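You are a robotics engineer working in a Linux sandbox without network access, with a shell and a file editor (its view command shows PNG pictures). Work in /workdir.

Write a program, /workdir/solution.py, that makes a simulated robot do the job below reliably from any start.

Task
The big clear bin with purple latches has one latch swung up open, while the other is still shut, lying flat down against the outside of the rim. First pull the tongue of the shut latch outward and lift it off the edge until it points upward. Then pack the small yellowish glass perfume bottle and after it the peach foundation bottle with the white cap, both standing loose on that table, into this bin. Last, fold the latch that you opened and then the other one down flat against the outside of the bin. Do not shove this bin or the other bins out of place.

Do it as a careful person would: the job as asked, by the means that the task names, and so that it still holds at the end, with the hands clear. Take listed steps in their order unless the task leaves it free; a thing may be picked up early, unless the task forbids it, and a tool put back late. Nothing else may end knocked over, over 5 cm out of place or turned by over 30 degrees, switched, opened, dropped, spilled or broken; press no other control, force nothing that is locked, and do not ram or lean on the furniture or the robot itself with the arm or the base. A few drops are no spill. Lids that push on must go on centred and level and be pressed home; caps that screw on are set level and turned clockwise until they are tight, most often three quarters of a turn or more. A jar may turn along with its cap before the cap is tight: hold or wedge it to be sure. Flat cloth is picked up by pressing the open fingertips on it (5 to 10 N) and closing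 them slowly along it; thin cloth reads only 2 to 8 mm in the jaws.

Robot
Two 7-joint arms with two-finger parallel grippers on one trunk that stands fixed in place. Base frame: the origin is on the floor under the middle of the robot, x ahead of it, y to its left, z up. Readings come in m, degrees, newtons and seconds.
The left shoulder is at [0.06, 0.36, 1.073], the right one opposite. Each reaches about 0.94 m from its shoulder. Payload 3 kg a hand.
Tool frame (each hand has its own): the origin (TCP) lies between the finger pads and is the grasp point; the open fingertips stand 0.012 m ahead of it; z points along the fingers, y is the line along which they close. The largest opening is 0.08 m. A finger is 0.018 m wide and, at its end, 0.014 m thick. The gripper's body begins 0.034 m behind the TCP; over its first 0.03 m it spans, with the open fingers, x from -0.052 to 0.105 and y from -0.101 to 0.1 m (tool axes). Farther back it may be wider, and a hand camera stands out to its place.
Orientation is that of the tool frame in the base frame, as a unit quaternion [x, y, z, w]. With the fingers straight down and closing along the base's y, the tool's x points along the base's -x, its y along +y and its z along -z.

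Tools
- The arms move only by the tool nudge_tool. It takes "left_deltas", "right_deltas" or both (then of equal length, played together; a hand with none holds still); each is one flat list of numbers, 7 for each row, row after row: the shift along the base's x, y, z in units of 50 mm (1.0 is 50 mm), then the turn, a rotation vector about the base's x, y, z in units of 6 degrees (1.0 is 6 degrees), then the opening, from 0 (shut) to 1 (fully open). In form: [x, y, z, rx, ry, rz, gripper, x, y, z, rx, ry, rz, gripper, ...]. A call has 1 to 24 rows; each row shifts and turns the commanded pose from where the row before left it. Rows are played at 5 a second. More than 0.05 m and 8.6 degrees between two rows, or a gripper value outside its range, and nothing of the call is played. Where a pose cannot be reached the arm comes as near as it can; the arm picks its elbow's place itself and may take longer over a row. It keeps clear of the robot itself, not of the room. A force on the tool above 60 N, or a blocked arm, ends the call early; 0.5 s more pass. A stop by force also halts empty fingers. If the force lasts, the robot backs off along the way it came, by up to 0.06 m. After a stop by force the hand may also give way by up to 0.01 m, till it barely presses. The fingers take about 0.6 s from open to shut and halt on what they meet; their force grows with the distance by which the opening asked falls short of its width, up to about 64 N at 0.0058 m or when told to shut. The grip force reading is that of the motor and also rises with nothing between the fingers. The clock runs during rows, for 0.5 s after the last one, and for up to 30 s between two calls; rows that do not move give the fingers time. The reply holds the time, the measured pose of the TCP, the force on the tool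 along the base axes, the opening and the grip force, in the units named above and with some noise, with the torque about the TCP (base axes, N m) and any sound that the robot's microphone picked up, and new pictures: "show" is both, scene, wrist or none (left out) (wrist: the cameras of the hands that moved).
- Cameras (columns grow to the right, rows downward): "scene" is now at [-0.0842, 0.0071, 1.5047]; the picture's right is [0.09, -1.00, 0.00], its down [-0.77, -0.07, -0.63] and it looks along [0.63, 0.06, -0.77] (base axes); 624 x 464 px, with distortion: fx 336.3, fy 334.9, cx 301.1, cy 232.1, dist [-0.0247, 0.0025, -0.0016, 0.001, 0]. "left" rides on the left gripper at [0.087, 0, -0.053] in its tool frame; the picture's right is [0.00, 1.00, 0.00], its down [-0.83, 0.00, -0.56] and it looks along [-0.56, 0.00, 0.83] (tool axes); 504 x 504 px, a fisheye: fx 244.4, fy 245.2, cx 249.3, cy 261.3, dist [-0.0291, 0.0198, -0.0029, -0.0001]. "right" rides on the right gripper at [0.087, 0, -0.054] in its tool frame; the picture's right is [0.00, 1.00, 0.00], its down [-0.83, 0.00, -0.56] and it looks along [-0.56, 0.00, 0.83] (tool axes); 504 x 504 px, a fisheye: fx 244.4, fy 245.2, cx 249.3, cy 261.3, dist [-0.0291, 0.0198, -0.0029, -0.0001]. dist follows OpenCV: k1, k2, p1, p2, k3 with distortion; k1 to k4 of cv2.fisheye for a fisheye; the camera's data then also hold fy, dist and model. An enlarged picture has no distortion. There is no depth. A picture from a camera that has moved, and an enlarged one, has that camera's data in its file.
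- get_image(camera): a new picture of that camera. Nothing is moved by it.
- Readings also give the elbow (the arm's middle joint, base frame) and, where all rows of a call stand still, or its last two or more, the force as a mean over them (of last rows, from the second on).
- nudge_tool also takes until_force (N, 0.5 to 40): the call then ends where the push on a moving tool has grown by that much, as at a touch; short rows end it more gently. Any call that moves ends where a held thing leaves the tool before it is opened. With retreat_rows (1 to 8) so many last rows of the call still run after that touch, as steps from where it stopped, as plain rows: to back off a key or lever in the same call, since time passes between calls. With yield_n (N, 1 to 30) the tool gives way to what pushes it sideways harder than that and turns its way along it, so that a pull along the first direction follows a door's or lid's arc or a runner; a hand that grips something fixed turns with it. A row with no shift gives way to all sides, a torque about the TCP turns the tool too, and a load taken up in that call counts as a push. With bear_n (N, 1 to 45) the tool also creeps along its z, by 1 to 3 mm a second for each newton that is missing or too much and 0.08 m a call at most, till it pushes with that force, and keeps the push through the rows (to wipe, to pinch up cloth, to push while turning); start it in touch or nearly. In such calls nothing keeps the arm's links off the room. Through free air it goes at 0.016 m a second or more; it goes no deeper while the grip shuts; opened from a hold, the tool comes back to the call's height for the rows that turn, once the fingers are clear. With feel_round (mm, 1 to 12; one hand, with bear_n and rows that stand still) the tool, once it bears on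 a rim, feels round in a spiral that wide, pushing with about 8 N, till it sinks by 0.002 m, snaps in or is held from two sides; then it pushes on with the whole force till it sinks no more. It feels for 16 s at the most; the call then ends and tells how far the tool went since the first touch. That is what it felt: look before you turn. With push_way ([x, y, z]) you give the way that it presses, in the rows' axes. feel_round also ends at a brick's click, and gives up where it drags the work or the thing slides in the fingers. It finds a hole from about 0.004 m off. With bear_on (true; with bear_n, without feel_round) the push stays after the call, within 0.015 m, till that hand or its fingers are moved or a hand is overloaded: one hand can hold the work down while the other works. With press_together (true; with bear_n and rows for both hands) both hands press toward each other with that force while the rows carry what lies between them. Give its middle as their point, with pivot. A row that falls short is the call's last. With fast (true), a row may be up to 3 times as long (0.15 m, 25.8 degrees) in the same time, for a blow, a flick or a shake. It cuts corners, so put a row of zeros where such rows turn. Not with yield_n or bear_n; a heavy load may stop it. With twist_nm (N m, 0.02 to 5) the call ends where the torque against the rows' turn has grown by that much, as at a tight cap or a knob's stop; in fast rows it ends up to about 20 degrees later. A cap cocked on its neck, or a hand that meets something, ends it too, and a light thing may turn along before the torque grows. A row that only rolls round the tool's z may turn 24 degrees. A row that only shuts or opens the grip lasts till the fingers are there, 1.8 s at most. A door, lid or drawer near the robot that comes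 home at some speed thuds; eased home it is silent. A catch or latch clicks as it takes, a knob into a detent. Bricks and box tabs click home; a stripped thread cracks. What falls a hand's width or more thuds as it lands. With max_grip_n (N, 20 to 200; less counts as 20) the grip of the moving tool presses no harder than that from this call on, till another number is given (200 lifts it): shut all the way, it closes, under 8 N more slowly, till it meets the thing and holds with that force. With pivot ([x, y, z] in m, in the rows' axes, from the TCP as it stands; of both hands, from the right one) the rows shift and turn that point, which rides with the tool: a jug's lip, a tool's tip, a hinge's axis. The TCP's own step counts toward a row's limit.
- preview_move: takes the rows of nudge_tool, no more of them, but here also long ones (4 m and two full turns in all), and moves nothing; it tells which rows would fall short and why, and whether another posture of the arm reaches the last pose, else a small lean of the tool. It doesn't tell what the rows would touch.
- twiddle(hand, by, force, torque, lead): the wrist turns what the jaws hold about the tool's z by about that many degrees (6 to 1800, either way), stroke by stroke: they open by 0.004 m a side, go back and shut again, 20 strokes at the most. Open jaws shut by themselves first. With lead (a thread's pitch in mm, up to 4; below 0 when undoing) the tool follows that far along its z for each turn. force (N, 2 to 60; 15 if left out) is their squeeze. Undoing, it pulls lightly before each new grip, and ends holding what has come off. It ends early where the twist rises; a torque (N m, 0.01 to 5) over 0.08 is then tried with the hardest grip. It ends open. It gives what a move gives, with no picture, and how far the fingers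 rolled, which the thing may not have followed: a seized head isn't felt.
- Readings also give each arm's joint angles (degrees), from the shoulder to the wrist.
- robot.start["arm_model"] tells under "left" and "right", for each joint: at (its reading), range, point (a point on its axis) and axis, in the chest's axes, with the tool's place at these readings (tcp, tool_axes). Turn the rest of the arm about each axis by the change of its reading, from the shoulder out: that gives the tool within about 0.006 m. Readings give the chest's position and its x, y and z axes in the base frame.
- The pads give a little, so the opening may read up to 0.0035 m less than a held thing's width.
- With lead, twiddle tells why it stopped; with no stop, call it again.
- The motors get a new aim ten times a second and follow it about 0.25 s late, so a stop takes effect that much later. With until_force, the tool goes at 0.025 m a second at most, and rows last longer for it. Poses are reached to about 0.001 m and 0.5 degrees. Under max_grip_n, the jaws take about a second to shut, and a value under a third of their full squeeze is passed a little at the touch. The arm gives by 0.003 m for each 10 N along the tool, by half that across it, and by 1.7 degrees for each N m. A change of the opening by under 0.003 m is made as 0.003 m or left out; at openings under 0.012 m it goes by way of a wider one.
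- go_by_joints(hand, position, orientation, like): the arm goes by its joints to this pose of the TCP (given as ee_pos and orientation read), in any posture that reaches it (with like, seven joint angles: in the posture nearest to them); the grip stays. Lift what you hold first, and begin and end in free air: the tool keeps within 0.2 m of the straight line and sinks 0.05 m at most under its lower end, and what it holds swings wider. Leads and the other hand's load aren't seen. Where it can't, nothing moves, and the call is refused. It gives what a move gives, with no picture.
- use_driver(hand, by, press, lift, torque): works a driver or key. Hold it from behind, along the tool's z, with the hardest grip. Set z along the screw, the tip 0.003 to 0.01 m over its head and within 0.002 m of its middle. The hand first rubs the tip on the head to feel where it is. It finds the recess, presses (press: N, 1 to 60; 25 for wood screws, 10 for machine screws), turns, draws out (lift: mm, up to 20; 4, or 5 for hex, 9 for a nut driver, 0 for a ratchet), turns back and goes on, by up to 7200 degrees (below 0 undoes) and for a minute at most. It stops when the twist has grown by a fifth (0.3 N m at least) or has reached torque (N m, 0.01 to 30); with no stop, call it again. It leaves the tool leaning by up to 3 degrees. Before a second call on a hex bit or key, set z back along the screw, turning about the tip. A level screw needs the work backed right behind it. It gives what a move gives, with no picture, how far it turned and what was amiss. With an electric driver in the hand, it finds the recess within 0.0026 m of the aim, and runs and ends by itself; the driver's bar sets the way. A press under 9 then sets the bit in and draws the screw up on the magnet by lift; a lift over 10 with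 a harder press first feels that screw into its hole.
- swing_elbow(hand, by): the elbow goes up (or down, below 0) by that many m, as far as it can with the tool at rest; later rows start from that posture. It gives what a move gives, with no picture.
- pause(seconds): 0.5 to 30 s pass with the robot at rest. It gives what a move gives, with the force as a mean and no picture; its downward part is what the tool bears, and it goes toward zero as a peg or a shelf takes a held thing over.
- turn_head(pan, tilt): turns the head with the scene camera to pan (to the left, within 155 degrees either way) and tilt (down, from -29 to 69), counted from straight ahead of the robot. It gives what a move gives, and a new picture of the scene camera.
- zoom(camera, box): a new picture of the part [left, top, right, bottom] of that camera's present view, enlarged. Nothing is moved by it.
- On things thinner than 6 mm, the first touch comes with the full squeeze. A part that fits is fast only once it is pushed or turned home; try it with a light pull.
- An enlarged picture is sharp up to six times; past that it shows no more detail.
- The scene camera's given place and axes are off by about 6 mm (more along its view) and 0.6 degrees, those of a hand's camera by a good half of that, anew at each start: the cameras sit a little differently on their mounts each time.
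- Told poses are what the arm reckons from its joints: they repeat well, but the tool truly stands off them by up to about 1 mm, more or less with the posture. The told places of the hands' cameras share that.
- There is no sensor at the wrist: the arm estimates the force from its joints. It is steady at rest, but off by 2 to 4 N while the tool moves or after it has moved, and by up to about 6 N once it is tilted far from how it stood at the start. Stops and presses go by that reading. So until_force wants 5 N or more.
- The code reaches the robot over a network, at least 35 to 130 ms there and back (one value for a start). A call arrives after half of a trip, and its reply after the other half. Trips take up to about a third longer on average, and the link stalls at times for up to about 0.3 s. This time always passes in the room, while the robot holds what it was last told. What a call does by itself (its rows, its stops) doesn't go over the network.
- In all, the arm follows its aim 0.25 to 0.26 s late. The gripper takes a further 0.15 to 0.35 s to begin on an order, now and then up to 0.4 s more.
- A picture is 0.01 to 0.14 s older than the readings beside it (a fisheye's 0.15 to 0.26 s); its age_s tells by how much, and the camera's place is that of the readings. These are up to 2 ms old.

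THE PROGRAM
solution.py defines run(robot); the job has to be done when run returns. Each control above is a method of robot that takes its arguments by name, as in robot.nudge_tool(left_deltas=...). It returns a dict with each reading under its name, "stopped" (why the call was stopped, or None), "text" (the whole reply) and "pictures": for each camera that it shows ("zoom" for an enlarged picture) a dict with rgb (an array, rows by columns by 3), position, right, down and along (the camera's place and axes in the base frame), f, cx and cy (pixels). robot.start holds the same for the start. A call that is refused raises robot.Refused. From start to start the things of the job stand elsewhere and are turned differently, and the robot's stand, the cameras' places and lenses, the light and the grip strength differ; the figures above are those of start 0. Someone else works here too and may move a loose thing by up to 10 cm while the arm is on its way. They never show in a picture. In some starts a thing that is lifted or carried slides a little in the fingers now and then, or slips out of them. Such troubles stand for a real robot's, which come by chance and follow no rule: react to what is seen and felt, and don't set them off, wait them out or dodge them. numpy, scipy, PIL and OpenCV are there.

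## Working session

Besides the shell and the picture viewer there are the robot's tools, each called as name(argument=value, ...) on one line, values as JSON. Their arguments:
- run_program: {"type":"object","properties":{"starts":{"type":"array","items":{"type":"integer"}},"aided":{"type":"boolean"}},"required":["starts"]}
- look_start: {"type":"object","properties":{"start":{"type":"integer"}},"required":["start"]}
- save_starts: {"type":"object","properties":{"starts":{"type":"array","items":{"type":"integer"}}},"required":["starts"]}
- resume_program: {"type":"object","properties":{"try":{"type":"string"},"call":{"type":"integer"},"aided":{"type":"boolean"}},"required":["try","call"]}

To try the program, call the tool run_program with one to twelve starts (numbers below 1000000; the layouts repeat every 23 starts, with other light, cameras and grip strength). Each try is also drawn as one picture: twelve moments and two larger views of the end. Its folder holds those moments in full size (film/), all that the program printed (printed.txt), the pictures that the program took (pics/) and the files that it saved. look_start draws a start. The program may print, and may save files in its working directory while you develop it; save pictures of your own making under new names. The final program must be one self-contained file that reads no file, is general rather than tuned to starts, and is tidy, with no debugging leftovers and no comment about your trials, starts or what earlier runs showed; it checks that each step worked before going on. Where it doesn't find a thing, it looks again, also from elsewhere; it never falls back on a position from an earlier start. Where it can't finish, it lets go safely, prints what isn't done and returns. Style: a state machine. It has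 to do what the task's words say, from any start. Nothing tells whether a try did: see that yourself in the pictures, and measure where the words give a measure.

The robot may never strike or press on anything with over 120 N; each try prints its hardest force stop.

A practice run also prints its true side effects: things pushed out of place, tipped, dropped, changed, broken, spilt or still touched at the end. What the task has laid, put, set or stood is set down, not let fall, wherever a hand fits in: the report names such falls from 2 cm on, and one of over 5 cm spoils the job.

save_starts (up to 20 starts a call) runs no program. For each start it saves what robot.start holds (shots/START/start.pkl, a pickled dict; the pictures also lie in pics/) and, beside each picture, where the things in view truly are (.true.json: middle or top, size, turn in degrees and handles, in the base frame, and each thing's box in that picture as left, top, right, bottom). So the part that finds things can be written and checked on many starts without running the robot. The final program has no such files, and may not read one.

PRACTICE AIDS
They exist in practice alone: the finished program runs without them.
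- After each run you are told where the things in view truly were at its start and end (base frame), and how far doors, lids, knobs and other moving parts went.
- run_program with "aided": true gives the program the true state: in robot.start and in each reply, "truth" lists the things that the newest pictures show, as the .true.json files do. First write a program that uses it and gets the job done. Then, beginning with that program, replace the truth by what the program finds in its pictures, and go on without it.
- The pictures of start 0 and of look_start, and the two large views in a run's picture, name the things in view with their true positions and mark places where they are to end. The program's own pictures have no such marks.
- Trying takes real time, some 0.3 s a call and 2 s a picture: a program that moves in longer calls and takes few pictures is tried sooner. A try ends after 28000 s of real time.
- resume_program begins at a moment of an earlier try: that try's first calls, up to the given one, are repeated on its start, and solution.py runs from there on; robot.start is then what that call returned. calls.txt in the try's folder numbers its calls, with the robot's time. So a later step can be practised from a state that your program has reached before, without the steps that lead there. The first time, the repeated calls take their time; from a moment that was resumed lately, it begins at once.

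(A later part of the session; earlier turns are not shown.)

```bash
cd /workdir && cut -c1-170 runs/014_start2/trace.txt | grep -v "^   find" | head -50; echo; cut -c1-150 runs/014_start1/trace.txt | sed -n 1,62p
```

```text
== find_bin t=0
    cannot right [ 0.777 -0.175  1.04 ] [np.float64(-0.033)]
   latch 5 [ 0.788 -0.183  0.928] 180.5 [(([-0.7,  1.3,  1.5]), 180.0)]
   latch 3 [ 0.502 -0.428  0.926] -0.3 [(([ 0.2, -1.8,  0.4]), 0.0)]
== survey_table t=33
== open_latch t=42
   latch 3 [ 0.502 -0.428  0.926] -0.3 [(([-0. , -1.8,  0.3]), 0.0)]
    right True [ 0.502 -0.428  0.918] to [ 0.502 -0.427  0.919] lean 70 w 28.4 [-1.9  1.1  2.8] None 
    right True [ 0.501 -0.429  0.922] to [ 0.501 -0.429  0.921] lean 45 w 27.5 [0.5 4.4 4.9] None 
   latch 3 [ 0.501 -0.43   0.926] -0.4 [(([-0.5, -1.1,  0.1]), 0.0)]
    right True [ 0.501 -0.43   0.918] to [ 0.501 -0.43   0.919] lean 70 w 28.4 [-2.2  1.2  1.8] None 
    right True [ 0.5   -0.431  0.922] to [ 0.499 -0.431  0.921] lean 44 w 27.0 [-1.3  3.2  9.2] None 
   latch 3 [ 0.499 -0.431  0.928] 0.3 [(([-0.5, -1.1,  1.8]), 0.0)]
    right True [ 0.498 -0.431  0.919] to [ 0.499 -0.431  0.92 ] lean 70 w 28.4 [-3.9  0.8 -0.9] None 
    right True [ 0.497 -0.432  0.921] to [ 0.497 -0.432  0.922] lean 45 w 27.5 [-3.3  0.8  1.3] None 
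   latch 3 [ 0.496 -0.434  0.927] -0.2 [(([-0.6, -1.2,  1. ]), 0.0)]
OPEN_LATCH: the latch only opened to -0 degrees
== find_bin t=153
   latch 3 [ 0.782 -0.188  0.927] 180.7 [(([-0.7,  1.4,  1. ]), 179.9)]
   latch 3 [ 0.497 -0.434  0.927] 1.5 [(([ 0. , -1.4,  1. ]), 0.0)]
== survey_table t=181
== open_latch t=190
   latch 3 [ 0.497 -0.434  0.926] -0.4 [(([-0.3, -1.2,  0.3]), 0.0)]
    right True [ 0.496 -0.434  0.918] to [ 0.497 -0.434  0.919] lean 70 w 28.4 [-1.8  2.4  2.4] None 
    right True [ 0.499 -0.432  0.927] to [ 0.496 -0.435  0.921] lean 46 w 22.6 [ 6.6  7.7 21.8] None 
   latch 3 [ 0.511 -0.423  0.907] 177.9 [(([  0.6,  -0.1, -19. ]), 0.0)]
== find_cartons t=233
   cartons [([ 0.669, -0.227,  0.804]), ([ 0.711, -0.286,  0.804])]
== survey_table t=240
== pick t=250
    right True [ 0.391 -0.734  0.819] to [ 0.391 -0.734  0.819] lean 0 w 79.8 [ 1.4 -0.2  2.6] None 
    right True [ 0.391 -0.734  0.819] to [ 0.391 -0.734  0.819] lean 0 w 34.8 [ 1.5 -0.4  2.6] None 
== stow t=273
    right False [ 0.71  -0.286  0.871] to [ 0.711 -0.286  0.863] lean 0 w 34.8 [-0.6 -0.1  3.2] stopped in row 18 (right hand): touch; the commanded pose now lies on the 
    right False [ 0.711 -0.286  0.871] to [ 0.711 -0.286  0.863] lean 0 w 34.8 [ 0.2 -0.7  3. ] stopped in row 3 (right hand): touch; the commanded pose now lies on the r
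== check_packed t=292
== survey_table t=302
== pick t=313
    right True [ 0.254 -0.704  0.839] to [ 0.254 -0.704  0.839] lean 0 w 79.8 [ 0.5 -0.5  2.4] None 
    right True [ 0.254 -0.704  0.839] to [ 0.254 -0.704  0.839] lean 0 w 34.5 [1.1 0.5 2.5] None 
== stow t=336
    right False [ 0.67  -0.227  0.891] to [ 0.669 -0.227  0.883] lean 0 w 34.5 [ 2.4 -0.5  2.5] stopped in row 19 (right hand): touch; the commanded pose now lies on the 
    right False [ 0.67  -0.227  0.891] to [ 0.669 -0.227  0.883] lean 0 w 34.5 [2.3 0.4 2.1] stopped in row 3 (right hand): touch; the commanded pose now lies on the row'
== check_packed t=358
== fold_latch t=367
   latch 3 [ 0.509 -0.424  0.927] -0.3 [(([-0.5, -0.8,  1.2]), 0.0)]
== fold_latch t=377
   latch 3 [ 0.793 -0.174  0.928] 180.6 [(([-0.4,  1.1,  1.5]), 180.0)]
    right True [ 0.788 -0.179  0.914] to [ 0.787 -0.179  0.914] lean 0 w 27.0 [ 0.2 -0.6  2.6] None 
    right True [ 0.788 -0.178  0.914] to [ 0.787 -0.179  0.914] lean 0 w 21.5 [1.4 1.6 2.9] None 

== find_bin t=0
   latch 6 [0.693 0.446 0.926] 179.9 [(([-0.3,  0. ,  0.1]), 180.0)]
   latch 6 [0.72  0.072 0.926] 1.0 [(([ 0.3,  1. , -0.1]), 0.0)]
== survey_table t=54
   find perf 3 (1, ([0.636, 0.015, 0.794])) 0.52 [([-2.,  0., -0.])]
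   find foun 3 (1, ([ 0.598, -0.31 ,  0.808])) 0.70 [([-1.,  0., -0.])]
== open_latch t=64
   latch 3 [0.72  0.072 0.925] 0.5 [(([ 0.4,  1.3, -0.8]), 0.0)]
    right True [0.72  0.073 0.918] to [0.72  0.073 0.918] lean 70 w 28.1 [-1.6  0.7  0. ] None 
    right True [0.72  0.071 0.919] to [0.721 0.071 0.92 ] lean 45 w 32.3 [-1.4 -1.6  0.4] None 
   latch 3 [0.72  0.073 0.925] 180.4 [(([ 0.4,  1. , -0.8]), 180.0)]
== find_cartons t=124
   cartons [([0.66 , 0.319, 0.807]), ([0.73 , 0.314, 0.807])]
== survey_table t=138
   find perf 3 (1, ([0.636, 0.015, 0.794])) 0.54 [([-2.,  0., -0.])]
   find foun 3 (1, ([ 0.599, -0.311,  0.808])) 0.69 [([-0., -1., -0.])]
== pick t=154
   find perf 3 (1, ([0.639, 0.015, 0.794])) 0.63 [([ 1.,  0., -0.])]
   find perf 1 (1, ([0.638, 0.021, 0.794])) 0.69 [([-0.,  6., -0.])]
    right True [0.639 0.015 0.828] to [0.639 0.015 0.828] lean 12 w 79.9 [-1.   1.6  0.6] None 
   find perf 1 (1, ([0.638, 0.015, 0.794])) 0.62 [([ 0.,  0., -0.])]
    right True [0.639 0.015 0.828] to [0.639 0.015 0.828] lean 12 w 33.5 [-1.4  1.6  0.6] None 
== set_aside t=180
    right False [ 0.678 -0.02   0.831] to [ 0.677 -0.02   0.808] lean 12 w 32.9 [-1.2  1.2 -1.8] stopped in row 12 (right hand): touch; the commanded 
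    right False [ 0.677 -0.02   0.831] to [ 0.677 -0.02   0.808] lean 12 w 32.9 [-0.3  0.8 -1.3] stopped in row 3 (right hand): touch; the commanded p
== pick t=193
   find perf 3 (1, ([ 0.681, -0.023,  0.794])) 0.37 [([ 1., -2., -0.])]
   find perf 1 (1, ([ 0.683, -0.018,  0.794])) 0.67 [([ 3.,  3., -0.])]
    left True [ 0.68  -0.023  0.828] to [ 0.681 -0.023  0.828] lean 12 w 79.9 [-3.  -0.9  0. ] None 
   find perf 1 (1, ([ 0.687, -0.011,  0.794])) 0.60 [([ 7., 10., -0.])]
PICK: the perfume bottle has moved
== survey_table t=222
   find perf 3 (1, ([ 0.679, -0.02 ,  0.794])) 0.48 [([-1.,  1., -0.])]
   find foun 3 (1, ([ 0.599, -0.311,  0.808])) 0.69 [([-0., -1., -0.])]
== pick t=242
   find perf 3 (1, ([ 0.679, -0.022,  0.794])) 0.38 [([-1., -1., -0.])]
   find perf 1 (1, ([ 0.683, -0.017,  0.794])) 0.64 [([ 3.,  4., -0.])]
    left True [ 0.68  -0.022  0.828] to [ 0.679 -0.022  0.828] lean 12 w 79.9 [-2.2 -0.7 -0.2] None 
   find perf 1 (1, ([ 0.682, -0.019,  0.794])) 0.62 [([ 2.,  2., -0.])]
    left True [ 0.68  -0.022  0.827] to [ 0.679 -0.022  0.828] lean 12 w 33.5 [-2.7 -0.6  0.2] None 
== stow t=273
    left False [0.731 0.314 0.884] to [0.73  0.314 0.866] lean 12 w 32.8 [-0.5 -1.5 -3.2] stopped in row 15 (left hand): touch; the commanded pose now
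    left False [0.73  0.314 0.884] to [0.73  0.314 0.866] lean 12 w 32.8 [-0.7 -0.5 -1.3] stopped in row 3 (left hand): touch; the commanded pose now 
== check_packed t=290
   find perf 3 (1, ([0.732, 0.309, 0.852])) 0.56 [([ 0., -1.,  6.])]
== survey_table t=302
   find foun 3 (1, ([ 0.598, -0.311,  0.808])) 0.70 [([-1., -1., -0.])]
== pick t=318
   find foun 3 (1, ([ 0.599, -0.309,  0.808])) 0.82 [([ 0.,  1., -0.])]
   find foun 1 (1, ([ 0.598, -0.309,  0.808])) 0.88 [([-1.,  1., -0.])]
    right True [ 0.599 -0.309  0.847] to [ 0.599 -0.309  0.848] lean 0 w 79.9 [-0.9  0.4  2.7] None 
   find foun 1 (1, ([ 0.599, -0.309,  0.808])) 0.94 [([ 0.,  1., -0.])]
    right True [ 0.599 -0.31   0.847] to [ 0.599 -0.309  0.848] lean 0 w 33.5 [-1.   0.2  2.7] None 
== set_aside t=343
    right False [ 0.677 -0.     0.847] to [0.677 0.    0.828] lean 0 w 33.5 [-1.7  1.1 -0.3] stopped in row 12 (right hand): touch; the commanded pose
    right False [ 0.677 -0.     0.847] to [0.677 0.    0.828] lean 0 w 33.5 [-1.7  1.2 -0.1] stopped in row 3 (right hand): touch; the commanded pose 
== pick t=359
   find foun 3 (1, ([ 0.676, -0.001,  0.808])) 0.65 [([-1., -1., -0.])]
   find foun 1 (1, ([ 0.678, -0.001,  0.808])) 0.95 [([ 1., -1., -0.])]
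    left True [ 0.676 -0.001  0.848] to [ 0.676 -0.001  0.848] lean 12 w 79.8 [-0.8 -2.1  0.4] None 
   find foun 1 (1, ([ 0.678, -0.001,  0.808])) 0.96 [([ 1., -1., -0.])]
    left True [ 0.676 -0.001  0.848] to [ 0.676 -0.001  0.848] lean 11 w 35.8 [-0.7 -2.3  0.6] None 
```

```bash
cd /workdir && wc -l src/*.py dbg.py && cat src/a_base.py src/b_picture.py src/c_latch.py
```

```text
   70 src/a_base.py
   87 src/b_picture.py
  165 src/c_latch.py
  207 src/d_table.py
   83 src/e_bin.py
  131 src/g_arm.py
  587 src/h_job.py
   69 dbg.py
 1399 total
"""Open the bin's shut latch, pack two bottles into the bin, fold both latches down."""
from collections import Counter
from dataclasses import dataclass, replace
from enum import Enum, auto

import cv2
import numpy as np
from scipy.optimize import least_squares
from scipy.spatial.transform import Rotation

UP = np.array([0.0, 0.0, 1.0])
MM = 0.001

# The bin and its latches.
HINGE_SPAN = 0.376       # from one hinge to the other
HINGE_HEIGHT = 0.177     # over the table
RIM_HEIGHT = 0.180
RIM_WIDTH = 0.014        # from the hinge to the rim's inner edge
BIN_HALF = np.array([0.1285, 0.185])
LATCH_HALF_WIDTH = 0.045
TONGUE_LENGTH = 0.0223
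TONGUE_RADIUS = 0.00185
BARREL_RADIUS = 0.00285
CARTON_HALF = np.array([0.0675, 0.026])
CLUTTER_HEIGHT = 0.12    # of the other bins with what is in them

# The hand.
MAX_OPENING = 0.08
FINGERTIP = 0.012        # ahead of the TCP


class Trouble(Exception):
    """A step did not work out."""


# ---------------------------------------------------------------- geometry

def unit(v):
    v = np.asarray(v, float)
    return v / np.linalg.norm(v, axis=-1, keepdims=True)


def turn(axis, degrees):
    return Rotation.from_rotvec(unit(axis) * degrees, degrees=True).as_matrix()


def level(v):
    return np.asarray(v, float) * [1, 1, 0]


def heading(degrees):
    angle = np.radians(degrees)
    return np.stack([np.cos(angle), np.sin(angle), 0 * angle], -1)


def bearing(v):
    return float(np.degrees(np.arctan2(v[1], v[0])))


def hand_down(ahead, lean=0.0):
    """Tool axes with the fingers down and the camera looking toward `ahead`; `lean` points them that way."""
    x = -unit(level(ahead))
    y = np.cross(-UP, x)
    return turn(y, -lean) @ np.column_stack([x, y, -UP])


def raised(pose, height):
    """The pose, moved up to a height if it is under it."""
    place, axes = pose
    return place + max(height - place[2], 0) * UP, axes


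# ---------------------------------------------------------------- pictures

class Picture:
    """A picture with its camera. `mount` (shift, rotation vector) corrects the camera's told pose."""

    def __init__(self, data, mount=np.zeros(6)):
        self.rgb = data['rgb'].astype(np.float32)
        self.focal = np.array([data['f'], data.get('fy', data['f'])])
        self.centre = np.array([data['cx'], data['cy']])
        self.dist = np.asarray(data.get('dist', np.zeros(5)), float)
        self.fisheye = data.get('model') == 'fisheye'
        self.told_eye = np.asarray(data['position'], float)
        self.told_axes = unit([data['right'], data['down'], data['along']]).T
        self.eye, self.axes = self.pose(mount)

    def pose(self, mount):
        return (self.told_eye + self.told_axes @ mount[:3],
                self.told_axes @ Rotation.from_rotvec(mount[3:]).as_matrix())

    def project(self, points):
        """Pixels of points (..., 3); far outside the picture for those the lens cannot see."""
        x, y, z = np.moveaxis((np.asarray(points) - self.eye) @ self.axes, -1, 0)
        r = np.hypot(x, y) + 1e-12
        angle, k = np.arctan2(r, z), self.dist
        if self.fisheye:
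            bent = angle * np.polyval([k[3], k[2], k[1], k[0], 1], angle ** 2)
        else:
            slope = np.tan(np.minimum(angle, 1.2))
            bent = slope * np.polyval([k[4], k[1], k[0], 1], slope ** 2)
        pixels = np.stack([x, y], -1) * (bent / r)[..., None] * self.focal + self.centre
        return np.where((angle < 1.1)[..., None], pixels, -1000.0)

    def local_rays(self, pixels):
        """Directions of pixels (n, 2) in the camera's own axes."""
        matrix = np.array([[self.focal[0], 0, self.centre[0]], [0, self.focal[1], self.centre[1]], [0, 0, 1]])
        pixels = np.asarray(pixels, float).reshape(-1, 1, 2)
        if self.fisheye:
            flat = cv2.fisheye.undistortPoints(pixels, matrix, self.dist[:4])
        else:
            flat = cv2.undistortPoints(pixels, matrix, self.dist)
        return unit(np.column_stack([flat.reshape(-1, 2), np.ones(len(flat))]))

    def rays(self, pixels):
        return self.local_rays(pixels) @ self.axes.T

    def sample(self, layer, points, outside=0.0):
        """Values of a layer of this picture where the points (..., 3) appear."""
        x, y = np.moveaxis(self.project(points), -1, 0)
        seen = (x >= 0) & (y >= 0) & (x < layer.shape[1] - 1) & (y < layer.shape[0] - 1)
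        x, y = np.where(seen, x, 0), np.where(seen, y, 0)
        i, j = y.astype(int), x.astype(int)
        fy, fx = y - i, x - j
        value = ((layer[i, j] * (1 - fx) + layer[i, j + 1] * fx) * (1 - fy)
                 + (layer[i + 1, j] * (1 - fx) + layer[i + 1, j + 1] * fx) * fy)
        return np.where(seen, value, outside)

    def unobstructed(self):
        """A layer that is 1 where neither the lens's rim nor the gripper is in the picture."""
        offsets = (np.dstack(np.indices(self.rgb.shape[:2])[::-1]) - self.centre) / self.focal
        if not self.fisheye:
            return np.ones(offsets.shape[:2])
        between_fingers = np.abs(offsets[..., 0]) < 0.24
        return 1.0 * (np.linalg.norm(offsets, axis=2) < 0.95) * (offsets[..., 1] < 0.27 + 0.3 * between_fingers)

    def cast(self):
        """The typical red, green and blue of the picture, as shares of its green."""
        pixels = self.rgb[::4, ::4].reshape(-1, 3) + 6
        pixels = pixels[pixels.max(1) >= min(36, pixels.max())]
        return np.median(pixels / pixels[:, 1:2], axis=0)

    def tints(self, blur=0.7):
        """Layers of log(red / green), log(blue / green) and log(green)."""
        red, green, blue = cv2.split(np.log(cv2.GaussianBlur(self.rgb, (0, 0), blur) + 6))
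        return np.dstack([red - green, blue - green, green])


def blobs(mask, least_area):
    """The connected parts of a mask, each as a mask of its own."""
    count, labels, stats, _ = cv2.connectedComponentsWithStats(mask.astype(np.uint8))
    return [labels == i for i in range(1, count) if stats[i, cv2.CC_STAT_AREA] >= least_area]


def centroid(mask):
    return np.array([columns.mean(), rows.mean()])


# ---------------------------------------------------------------- finding the latches

@dataclass
class Latch:
    hinge: np.ndarray    # middle of the hinge
    out: np.ndarray      # level, away from the bin
    angle: float         # 0: shut, hanging down; 180: open, pointing up

    @property
    def ahead(self):
        """Along the hinge, away from the robot."""
        along = np.cross(self.out, UP)
        return along if along @ self.hinge > 0 else -along

    def at(self, out, up):
        return self.hinge + out * self.out + up * UP

    def tongue(self, radius, angle=None):
        angle = np.radians(self.angle if angle is None else angle)
        return self.at(radius * np.sin(angle), -radius * np.cos(angle))

    def hand(self, dip):
        """Tool axes that point at the bin, `dip` degrees under the level, the camera along the hinge."""
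        z = -np.cos(np.radians(dip)) * self.out - np.sin(np.radians(dip)) * UP
        return np.column_stack([-self.ahead, np.cross(z, -self.ahead), z])

    def view(self, dip, swing):
        """A pose that shows the latch; `swing` turns the camera to the outside of the bin."""
        axes = turn(np.cross(-self.ahead, self.out), swing) @ self.hand(dip)
        return self.hinge - 0.075 * axes[:, 2] + 0.06 * np.cos(np.radians(dip)) * UP, axes

    def pinch(self, angle, tongue_bite, rim_bite):
        """The pose with one pad under the tongue's end, at that angle, and the other on the rim's inner edge.

        The bites tell how far from the fingertips the two lie on the pads.
        """
        edge = self.at(-RIM_WIDTH, RIM_HEIGHT - HINGE_HEIGHT)
        across = edge - self.tongue(TONGUE_LENGTH, angle)
        slant = np.arcsin((tongue_bite - rim_bite) / np.linalg.norm(across))
        axes = self.hand(np.degrees(np.arctan2(-across @ self.out, across[2]) - slant))
        return edge - axes[:, 1] * (across @ axes[:, 1]) / 2 + (rim_bite - FINGERTIP) * axes[:, 2], axes

    def finger_at(self, out, up, dip, opening):
        """The pose that puts the end of the outer finger's pad so many mm from the hinge."""
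        axes = self.hand(dip)
        inward = axes[:, 1] * np.sign(axes[:, 1] @ (UP - self.out))
        return self.at(out * MM, up * MM) + inward * opening / 2 - FINGERTIP * axes[:, 2], axes

    def hull(self):
        a = np.linspace(0, 2 * np.pi, 12, endpoint=False)[:, None]
        ring = np.cos(a) * self.out + np.sin(a) * UP
        section = np.vstack([self.hinge + BARREL_RADIUS * ring,
                             self.tongue(TONGUE_LENGTH - TONGUE_RADIUS) + TONGUE_RADIUS * ring])
        side = LATCH_HALF_WIDTH * np.cross(self.out, UP)
        return np.vstack([section - side, section + side])


def purple_layer(picture):
    """How purple each pixel is, against the picture's overall colour cast."""
    tints, cast = picture.tints(), np.log(picture.cast())
    red, blue = tints[..., 0] - cast[0], tints[..., 1] - cast[2]
    return np.minimum(red, blue) - 0.5 * np.maximum(red - 2 * blue, 0)


def find_latch_pair(pictures):
    """Rough places of two purple things a bin's length apart, or None."""
    eyes, rays, weights, owners = [], [], [], []
    for index, picture in enumerate(pictures):
        purple = purple_layer(picture)
        parts = [(np.sum(purple[part] - 0.1), part) for part in blobs(purple > 0.13, 10)]
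        for strength, part in sorted(parts, key=lambda item: -item[0])[:8]:
            ray = picture.rays(centroid(part))[0]
            if ray[2] < -0.2:
                eyes.append(picture.eye)
                rays.append(ray)
                weights.append(min(1.0, np.sqrt(strength / 15)))
                owners.append(index)
    if len(rays) < 3:
        return None
    eyes, rays, weights, owners = map(np.array, (eyes, rays, weights, owners))
    best, pair = 1.5, None
    for z in np.arange(0.75, 1.1, 0.004):
        points = eyes + rays * ((z - eyes[:, 2]) / rays[:, 2])[:, None]
        apart = np.linalg.norm(points[:, None] - points[None], axis=2)
        votes = weights * np.exp(-(apart / 0.025) ** 2)
        middles = votes @ points / votes.sum(1)[:, None]
        support = sum(votes[:, owners == index].max(1) for index in set(owners))
        support = support * (np.linalg.norm(level(middles), axis=1) < 1.2)
        span = np.linalg.norm(middles[:, None] - middles[None], axis=2)
        score = 2 * np.sqrt(np.outer(support, support)) * np.exp(-((span - HINGE_SPAN) / 0.03) ** 2)
        i, j = np.unravel_index(np.argmax(score), score.shape)
        if score[i, j] > best:
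            best, pair = score[i, j], (middles[i], middles[j])
    return pair


def latch_outline(picture, near, within):
    """Camera-frame rays around the largest purple patch that lies toward a point, or None."""
    purple = purple_layer(picture)
    patches = cv2.morphologyEx((purple > 0.12).astype(np.uint8), cv2.MORPH_OPEN, np.ones((3, 3)))
    parts = blobs(cv2.morphologyEx(patches, cv2.MORPH_CLOSE, np.ones((7, 7))), 150)
    parts = [part for part in parts if np.percentile(purple[part], 80) > 0.22
             and np.linalg.norm(np.cross(picture.rays(centroid(part))[0], near - picture.eye)) < within]
    if not parts:
        return None
    part = max(parts, key=lambda p: purple[p].sum())
    red, green, blue = cv2.split(cv2.GaussianBlur(picture.rgb, (0, 0), 0.8) / picture.cast())
    chroma = (red + blue) / 2 - green
    chroma *= cv2.dilate(part.astype(np.uint8), np.ones((3, 3))) / np.median(chroma[part])
    fine = cv2.resize(chroma, None, fx=3, fy=3) > 0.5
    fine = cv2.morphologyEx(fine.astype(np.uint8), cv2.MORPH_OPEN, np.ones((5, 5)))
    if not fine.any():
        return None
    return picture.local_rays((cv2.convexHull(cv2.findNonZero(fine)) - 1) / 3)


def fit_latch(sightings, guess, mount, calibrate):
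    """Fit the latch's hull to its outlines in some pictures; with `calibrate` the camera's mount too.

    Outline and hull are compared by how far they extend in each of many directions.
    Returns the latch, the mount and each picture's typical misfit in pixels.
    """
    a = np.linspace(0, 2 * np.pi, 24, endpoint=False)
    views = []
    for picture, rays in sightings:
        along = unit(rays.mean(0))
        first = np.linalg.svd(rays - rays @ along[:, None] * along)[2][0]
        fan = np.outer(first, np.cos(a)) + np.outer(np.cross(along, first), np.sin(a))
        views.append((picture, along, fan, (rays @ fan / (rays @ along)[:, None]).max(0)))

    def unpack(x):
        latch = Latch(guess.hinge + x[:3] * MM, heading(bearing(guess.out) + x[3]), x[4])
        return latch, np.concatenate([x[6:9] * MM, np.radians(x[9:12])]) if calibrate else mount

    def misfit(x):
        latch, trial = unpack(x)
        hull, errors = latch.hull(), []
        for picture, along, fan, extent in views:
            eye, axes = picture.pose(trial)
            rays = (hull - eye) @ axes
            errors.append(((rays @ fan / (rays @ along)[:, None]).max(0) - extent) * picture.focal[0] + x[5])
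        return np.array(errors)

    def cost(x):
        return np.concatenate([*misfit(x), x[:3] / 100, [x[3] / 20, x[5]], x[6:9] / 2, x[9:12] / 0.2])

    extra = np.concatenate([mount[:3] / MM, np.degrees(mount[3:])]) if calibrate else []
    fits = [least_squares(cost, np.concatenate([[0, 0, 0, 0, angle, 0], extra]), loss='soft_l1', max_nfev=40)
            for angle in (0.0, 90.0, 180.0)]
    x = min(fits, key=lambda fit: fit.cost).x
    return *unpack(x), np.abs(misfit(x)).mean(1)


def measure_latch(pictures, guess, mount, calibrate):
    """The latch and the camera's mount, from those pictures that agree on them."""
    sightings = [(picture, latch_outline(picture, guess.hinge, 0.08)) for picture in pictures]
    sightings = [(picture, rays) for picture, rays in sightings if rays is not None]
    while len(sightings) >= (4 if calibrate else 2):
        latch, fitted, misfits = fit_latch(sightings, guess, mount, calibrate)
        if misfits.max() < 1.3:
            return latch, fitted
        sightings.pop(int(np.argmax(misfits)))
    raise Trouble('the latch is not seen clearly')
```

```bash
cd /workdir && cat src/d_table.py src/e_bin.py
```

```text
# ---------------------------------------------------------------- finding the bottles and free places

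# Colours: ranges of log(red / green), log(blue / green) and log(green), against the table's.
TABLE_COLOUR = (-0.04, 0.04), (-0.08, 0.06), (-0.5, 0.3)
OLIVE = (-0.05, 0.15), (-0.6, -0.2), (-0.1, 1.05)
PEACH = (0.15, 0.36), (-0.22, 0.0), (0.25, 1.3)
WHITE = (-0.09, 0.08), (-0.07, 0.22), (0.65, 3.0)
SILVER = (-0.09, 0.08), (-0.08, 0.22), (0.4, 3.0)
COLOUR_SLACK = 0.08, 0.08, 0.2


@dataclass(frozen=True)
class Kind:
    """What a bottle looks like. Heights count from its base."""
    name: str
    radius: float
    height: float
    band: tuple          # the coloured part: from, to, radius
    colour: tuple
    cap_from: float
    cap_colour: tuple
    grip_height: float


PERFUME = Kind('perfume bottle', 0.0185, 0.09, (0.004, 0.057, 0.015), OLIVE, 0.066, SILVER, 0.079)
FOUNDATION = Kind('foundation bottle', 0.0175, 0.118, (0.0, 0.085, 0.0175), PEACH, 0.085, WHITE, 0.099)


@dataclass
class Bottle:
    kind: Kind
    base: np.ndarray
    axis: np.ndarray

    @property
    def standing(self):
        return self.axis[2] > 0.5

    @property
    def middle(self):
        return self.base + self.axis * self.kind.height / 2


class TableView:
    """A picture whose colours are judged against the dark table's; `points` lie mostly on bare table."""

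    def __init__(self, picture, points):
        self.picture = picture
        self.sample = picture.sample
        self.usable = picture.unobstructed()
        tints = picture.tints()
        points = points[self.sample(self.usable, points) > 0.99]
        seen = np.column_stack([self.sample(tints[..., i], points) for i in range(3)])
        if len(seen) < 30:
            seen = tints[self.usable > 0]
        dark = np.sort(seen[:, 2])[len(seen) // 5]
        self.tints = tints - np.median(seen[np.abs(seen[:, 2] - dark) < 0.25], axis=0)
        self.layers = {}

    def match(self, colour, points):
        """How well the picture shows a colour at the points, from 0 to 1."""
        if colour not in self.layers:
            low, high = np.transpose(colour)
            fits = np.minimum(self.tints - low, high - self.tints) / COLOUR_SLACK + 1
            self.layers[colour] = np.clip(fits, 0, 1).min(2) * self.usable
        return self.sample(self.layers[colour], points)


def grid(centre, half, step):
    steps = np.arange(-round(half / step), round(half / step) + 1) * step
    return centre + np.stack(np.broadcast_arrays(steps[:, None], steps, 0), -1)


def bottle_evidence(view, kind, bases, axes, on_table):
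    """For each trial place of a bottle: how well a view bears it out, and how much that view can tell."""
    low, high, radius = kind.band
    sight = view.picture.eye - (bases + axes * (low + high) / 2)
    distance = np.linalg.norm(sight, axis=1)
    side = np.cross(axes, sight) + 1e-9
    slant = np.linalg.norm(side, axis=1) / distance
    side = unit(side)
    frame = np.stack([axes, side, np.cross(side, axes)], 1)

    def share(colour, heights, offsets):
        """Mean match over points on the near side of the bottle, or beside it."""
        local = [(h, s, np.sqrt(max(radius ** 2 - s ** 2, 0))) for h in heights for s in offsets]
        return view.match(colour, bases[:, None] + np.array(local) @ frame).mean(1)

    heights = np.linspace(low + 0.004, high - 0.004, 6)
    middle = (-radius / 2, 0, radius / 2)
    flanks = [sign * np.array([radius + 0.003, radius + 0.009]) for sign in (-1, 1)]
    inside = share(kind.colour, heights, (0.003 - radius, *middle, radius - 0.003))
    beside = np.maximum(*(share(kind.colour, heights, flank) for flank in flanks))
    beyond = share(kind.colour, (low - 0.005, high + 0.005), middle)
    cap = share(kind.cap_colour, (kind.cap_from + 0.007, kind.height - 0.005), middle)
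    score = (inside - 0.8 * beside - 0.3 * beyond) * (0.7 + 0.3 * cap)
    if on_table:
        bare = np.maximum(*(share(TABLE_COLOUR, heights[:3], 1.4 * flank) for flank in flanks))
        score *= 0.4 + 0.6 * bare
    ends = bases[:, None] + np.array([[low], [high]]) * axes[:, None]
    weight = view.sample(view.usable, ends).min(1) * np.clip(2.5 * slant - 0.4, 0, 1) / distance
    return score, weight


def bottle_scores(views, kind, bases, axes, on_table=True):
    scores, weights = np.swapaxes([bottle_evidence(view, kind, bases, axes, on_table) for view in views], 0, 1)
    return (scores * weights).sum(0) / (weights.sum(0) + 0.3)


def find_bottle(views, kind, places, on_table=True, standing=(True, False)):
    """The bottle of a kind, standing or lying at one of the places, and how sure that is (up to 1)."""
    low, high, _ = kind.band
    middle = (low + high) / 2

    def poses(trials, upright):
        """Bases and axes for rows of x, y and bearing."""
        feet = np.column_stack([trials[:, :2], np.full(len(trials), places[0, 2])])
        if upright:
            return feet, np.tile(UP, (len(trials), 1))
        axes = heading(trials[:, 2])
        return feet + kind.radius * UP - middle * axes, axes

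    def best(trials, upright):
        scores = bottle_scores(views, kind, *poses(trials, upright), on_table)
        return trials[np.argmax(scores)], scores.max()

    found, sure = None, 0.0
    for upright in standing:
        lifted = places + (middle if upright else kind.radius) * UP
        likely = sum(view.match(kind.colour, lifted) for view in views)
        if on_table:
            ring = lifted[:, None] + 0.035 * heading(np.arange(0, 360, 45))
            near = likely > 0.3
            likely[near] *= 0.2 + sum(view.match(TABLE_COLOUR, ring[near]).mean(1) for view in views)
        picked = places[np.argsort(-likely)[:1500 if upright else 300]]
        bearings = [0] if upright else range(0, 360, 15)
        trial, score = best(np.array([(*place[:2], b) for place in picked for b in bearings]), upright)
        for step in (0.002, 0.0007):
            shifts = grid(np.zeros(3), 3 * step, step).reshape(-1, 3)
            spins = [0] if upright else np.arange(-3, 4) * step * 1500
            trial, score = best(np.vstack([trial + shifts + spin * UP for spin in spins]), upright)
        if score > sure + (0 if upright else 0.05):
            (base,), (axis,) = poses(trial[None], upright)
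            found, sure = Bottle(kind, base, axis), score
    return found, sure


class TableMap:
    """Where the table has been seen to be bare."""

    CELL = 0.01

    def __init__(self, around):
        self.around = around
        self.cells = grid(around, 1.0, self.CELL)
        self.bare = np.zeros(self.cells.shape[:2], np.uint8)

    def view(self, picture):
        known = self.cells[self.room() > 0.03]
        return TableView(picture, known if len(known) > 100 else grid(self.around, 0.25, self.CELL).reshape(-1, 3))

    def add(self, view):
        bare = (view.match(TABLE_COLOUR, self.cells) > 0.6).astype(np.uint8)
        self.bare |= cv2.morphologyEx(bare, cv2.MORPH_OPEN, np.ones((4, 4)))

    def clutter(self):
        """Cells that belong to anything wider than a bottle, or lie off the table."""
        return cv2.morphologyEx(1 - self.bare, cv2.MORPH_OPEN, np.ones((7, 7)))

    def room(self):
        """For each cell, how far the bare table extends around it."""
        return cv2.distanceTransform(1 - self.clutter(), cv2.DIST_L2, 5) * self.CELL


def find_cartons(pictures, centre, axes):
    """Middles of the tops of the flat pale cartons that lie in the bin: level places to stand a bottle on."""
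    step = 0.002
    u, v = (np.arange(0.01 - half, half - 0.01, step) for half in BIN_HALF)
    floor = centre + u[:, None, None] * axes[:, 0] + v[:, None] * axes[:, 1]

    def paleness(picture, height):
        green = picture.sample(picture.rgb[..., 1], floor + height * UP)
        usual, bright = np.percentile(green, [50, 93])
        return np.clip(2.5 * (green - usual) / (bright - usual + 1) - 0.75, 0, 1)

    heights = np.arange(0.01, 0.075, 0.003)
    stacks = [np.array([paleness(picture, height) for picture in pictures]) for height in heights]
    index = np.argmax([stack.min(0).sum() / (stack.max(0).sum() + 1) for stack in stacks])
    pale = stacks[index].min(0).astype(np.float32)

    offsets = grid(np.zeros(3), 0.08, step)
    bearings = np.arange(0, 180, 3)
    fits = []
    for degrees in bearings:
        beyond = (np.abs(offsets @ turn(UP, degrees))[..., :2] - CARTON_HALF).max(2)
        face, edge, surround = beyond < 0, (beyond < 0) & (beyond > -0.008), (beyond > 0) & (beyond < 0.008)
        kernel = 0.5 * face / face.sum() + 0.5 * edge / edge.sum() - 0.7 * surround / surround.sum()
        fits.append(cv2.filter2D(pale, -1, kernel, borderType=cv2.BORDER_CONSTANT))
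    fits, cartons = np.array(fits), []
    while fits.max() > 0.55:
        k, i, j = np.unravel_index(np.argmax(fits), fits.shape)
        cartons.append(floor[i, j] + heights[index] * UP)
        apart = np.abs((floor - floor[i, j]) @ axes @ turn(UP, bearings[k]))[..., :2]
        fits[:, (apart < 1.8 * CARTON_HALF).all(2)] = 0
    return cartons


# ---------------------------------------------------------------- room for the hand

class Bin:
    """The big bin, placed by its latches: first the one that was shut, then the other."""

    def __init__(self, latches):
        self.latches = list(latches)

    @property
    def centre(self):
        """The middle of its floor, on the table."""
        return (self.latches[0].hinge + self.latches[1].hinge) / 2 - HINGE_HEIGHT * UP

    @property
    def axes(self):
        along = unit(level(self.latches[1].hinge - self.latches[0].hinge))
        return np.column_stack([np.cross(along, UP), along, UP])

    def latch(self, index):
        """A latch, lined up with the bin's length."""
        return replace(self.latches[index], out=self.axes[:, 1] * (1 if index else -1))

    def covers(self, points, margin=0.0):
        return (np.abs((points - self.centre) @ self.axes[:, :2]) < BIN_HALF + margin).all(-1)

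    def obstacles(self):
        """Points on the walls, outside and inside, and on the latches."""
        square = np.linspace(-1, 1, 40)
        outline = np.array([(s, t)[::order] for s in square for t in (-1, 1) for order in (1, -1)])
        rings = [np.column_stack([outline * (BIN_HALF - inset), np.full(len(outline), RIM_HEIGHT - depth)])
                 for depth in np.arange(0, 0.17, 0.02) for inset in (0, RIM_WIDTH + 0.06 * depth)]
        tongues = [latch.tongue(radius) + along * latch.ahead for latch in self.latches
                   for radius in (0, TONGUE_LENGTH) for along in np.linspace(-1, 1, 10) * LATCH_HALF_WIDTH]
        return np.vstack([self.centre + np.vstack(rings) @ self.axes.T, tongues])


def bottle_obstacles(bottle):
    frame = np.linalg.svd(bottle.axis[None])[2]
    ring = bottle.kind.radius * heading(np.arange(0, 360, 45))[:, :2] @ frame[1:]
    return np.vstack([bottle.base + height * bottle.axis + ring for height in np.linspace(0, bottle.kind.height, 8)])


def hand_boxes(opening):
    """The hand as boxes in the tool's axes: from and to along x, y and z."""
    gap = opening / 2
    boxes = [(-0.025, 0.025, -0.102, 0.102, -0.11, -0.034),     # body
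             (-0.052, 0.105, -0.035, 0.035, -0.085, -0.046),    # camera and its counterweight
             (-0.05, 0.05, -0.095, 0.095, -0.15, -0.107),       # flange
             (-0.11, 0.11, -0.11, 0.11, -0.28, -0.148)]         # wrist
    for sign in (-1, 1):
        boxes += [(-0.01, 0.01, *sorted([sign * gap, sign * (gap + 0.015)]), -0.01, FINGERTIP),
                  (-0.012, 0.012, *sorted([sign * gap, sign * (gap + 0.03)]), -0.034, -0.01)]
    return np.reshape(boxes, (-1, 3, 2))


def clearance(pose, points, opening=MAX_OPENING):
    """How far the hand at a pose is from the nearest of the points; below 0 if one is inside it."""
    place, axes = pose
    local = (points[np.linalg.norm(points - place, axis=1) < 0.3] - place) @ axes
    boxes = hand_boxes(opening)
    beyond = np.abs(local[:, None] - boxes.mean(2)) - np.ptp(boxes, axis=2) / 2
    distances = np.linalg.norm(np.maximum(beyond, 0), axis=2) + np.minimum(beyond.max(2), 0)
    return distances.min(initial=0.1)


class Surroundings:
    """What a hand has to keep clear of: the bin and bottles as measured, and other bins as guessed."""

    def __init__(self, big_bin, table, bottles):
        self.known = np.vstack([big_bin.obstacles(), *map(bottle_obstacles, bottles)])
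        clutter = table.clutter()
        edge = (clutter > 0) & (cv2.distanceTransform(clutter, cv2.DIST_L2, 3) < 8)
        cells = table.cells[edge & ~big_bin.covers(table.cells, 0.03)]
        self.guessed = np.vstack([cells + height * UP for height in np.linspace(0.03, CLUTTER_HEIGHT, 5)])

    def rate(self, pose, opening=MAX_OPENING):
        """How roomy a pose is, in m; None if the hand would touch something."""
        known, guessed = clearance(pose, self.known, opening), clearance(pose, self.guessed, opening)
        if known < 0.005 or guessed < -0.012:
            return None
        return min(known, 0.02) + min(guessed, 0.015)
```

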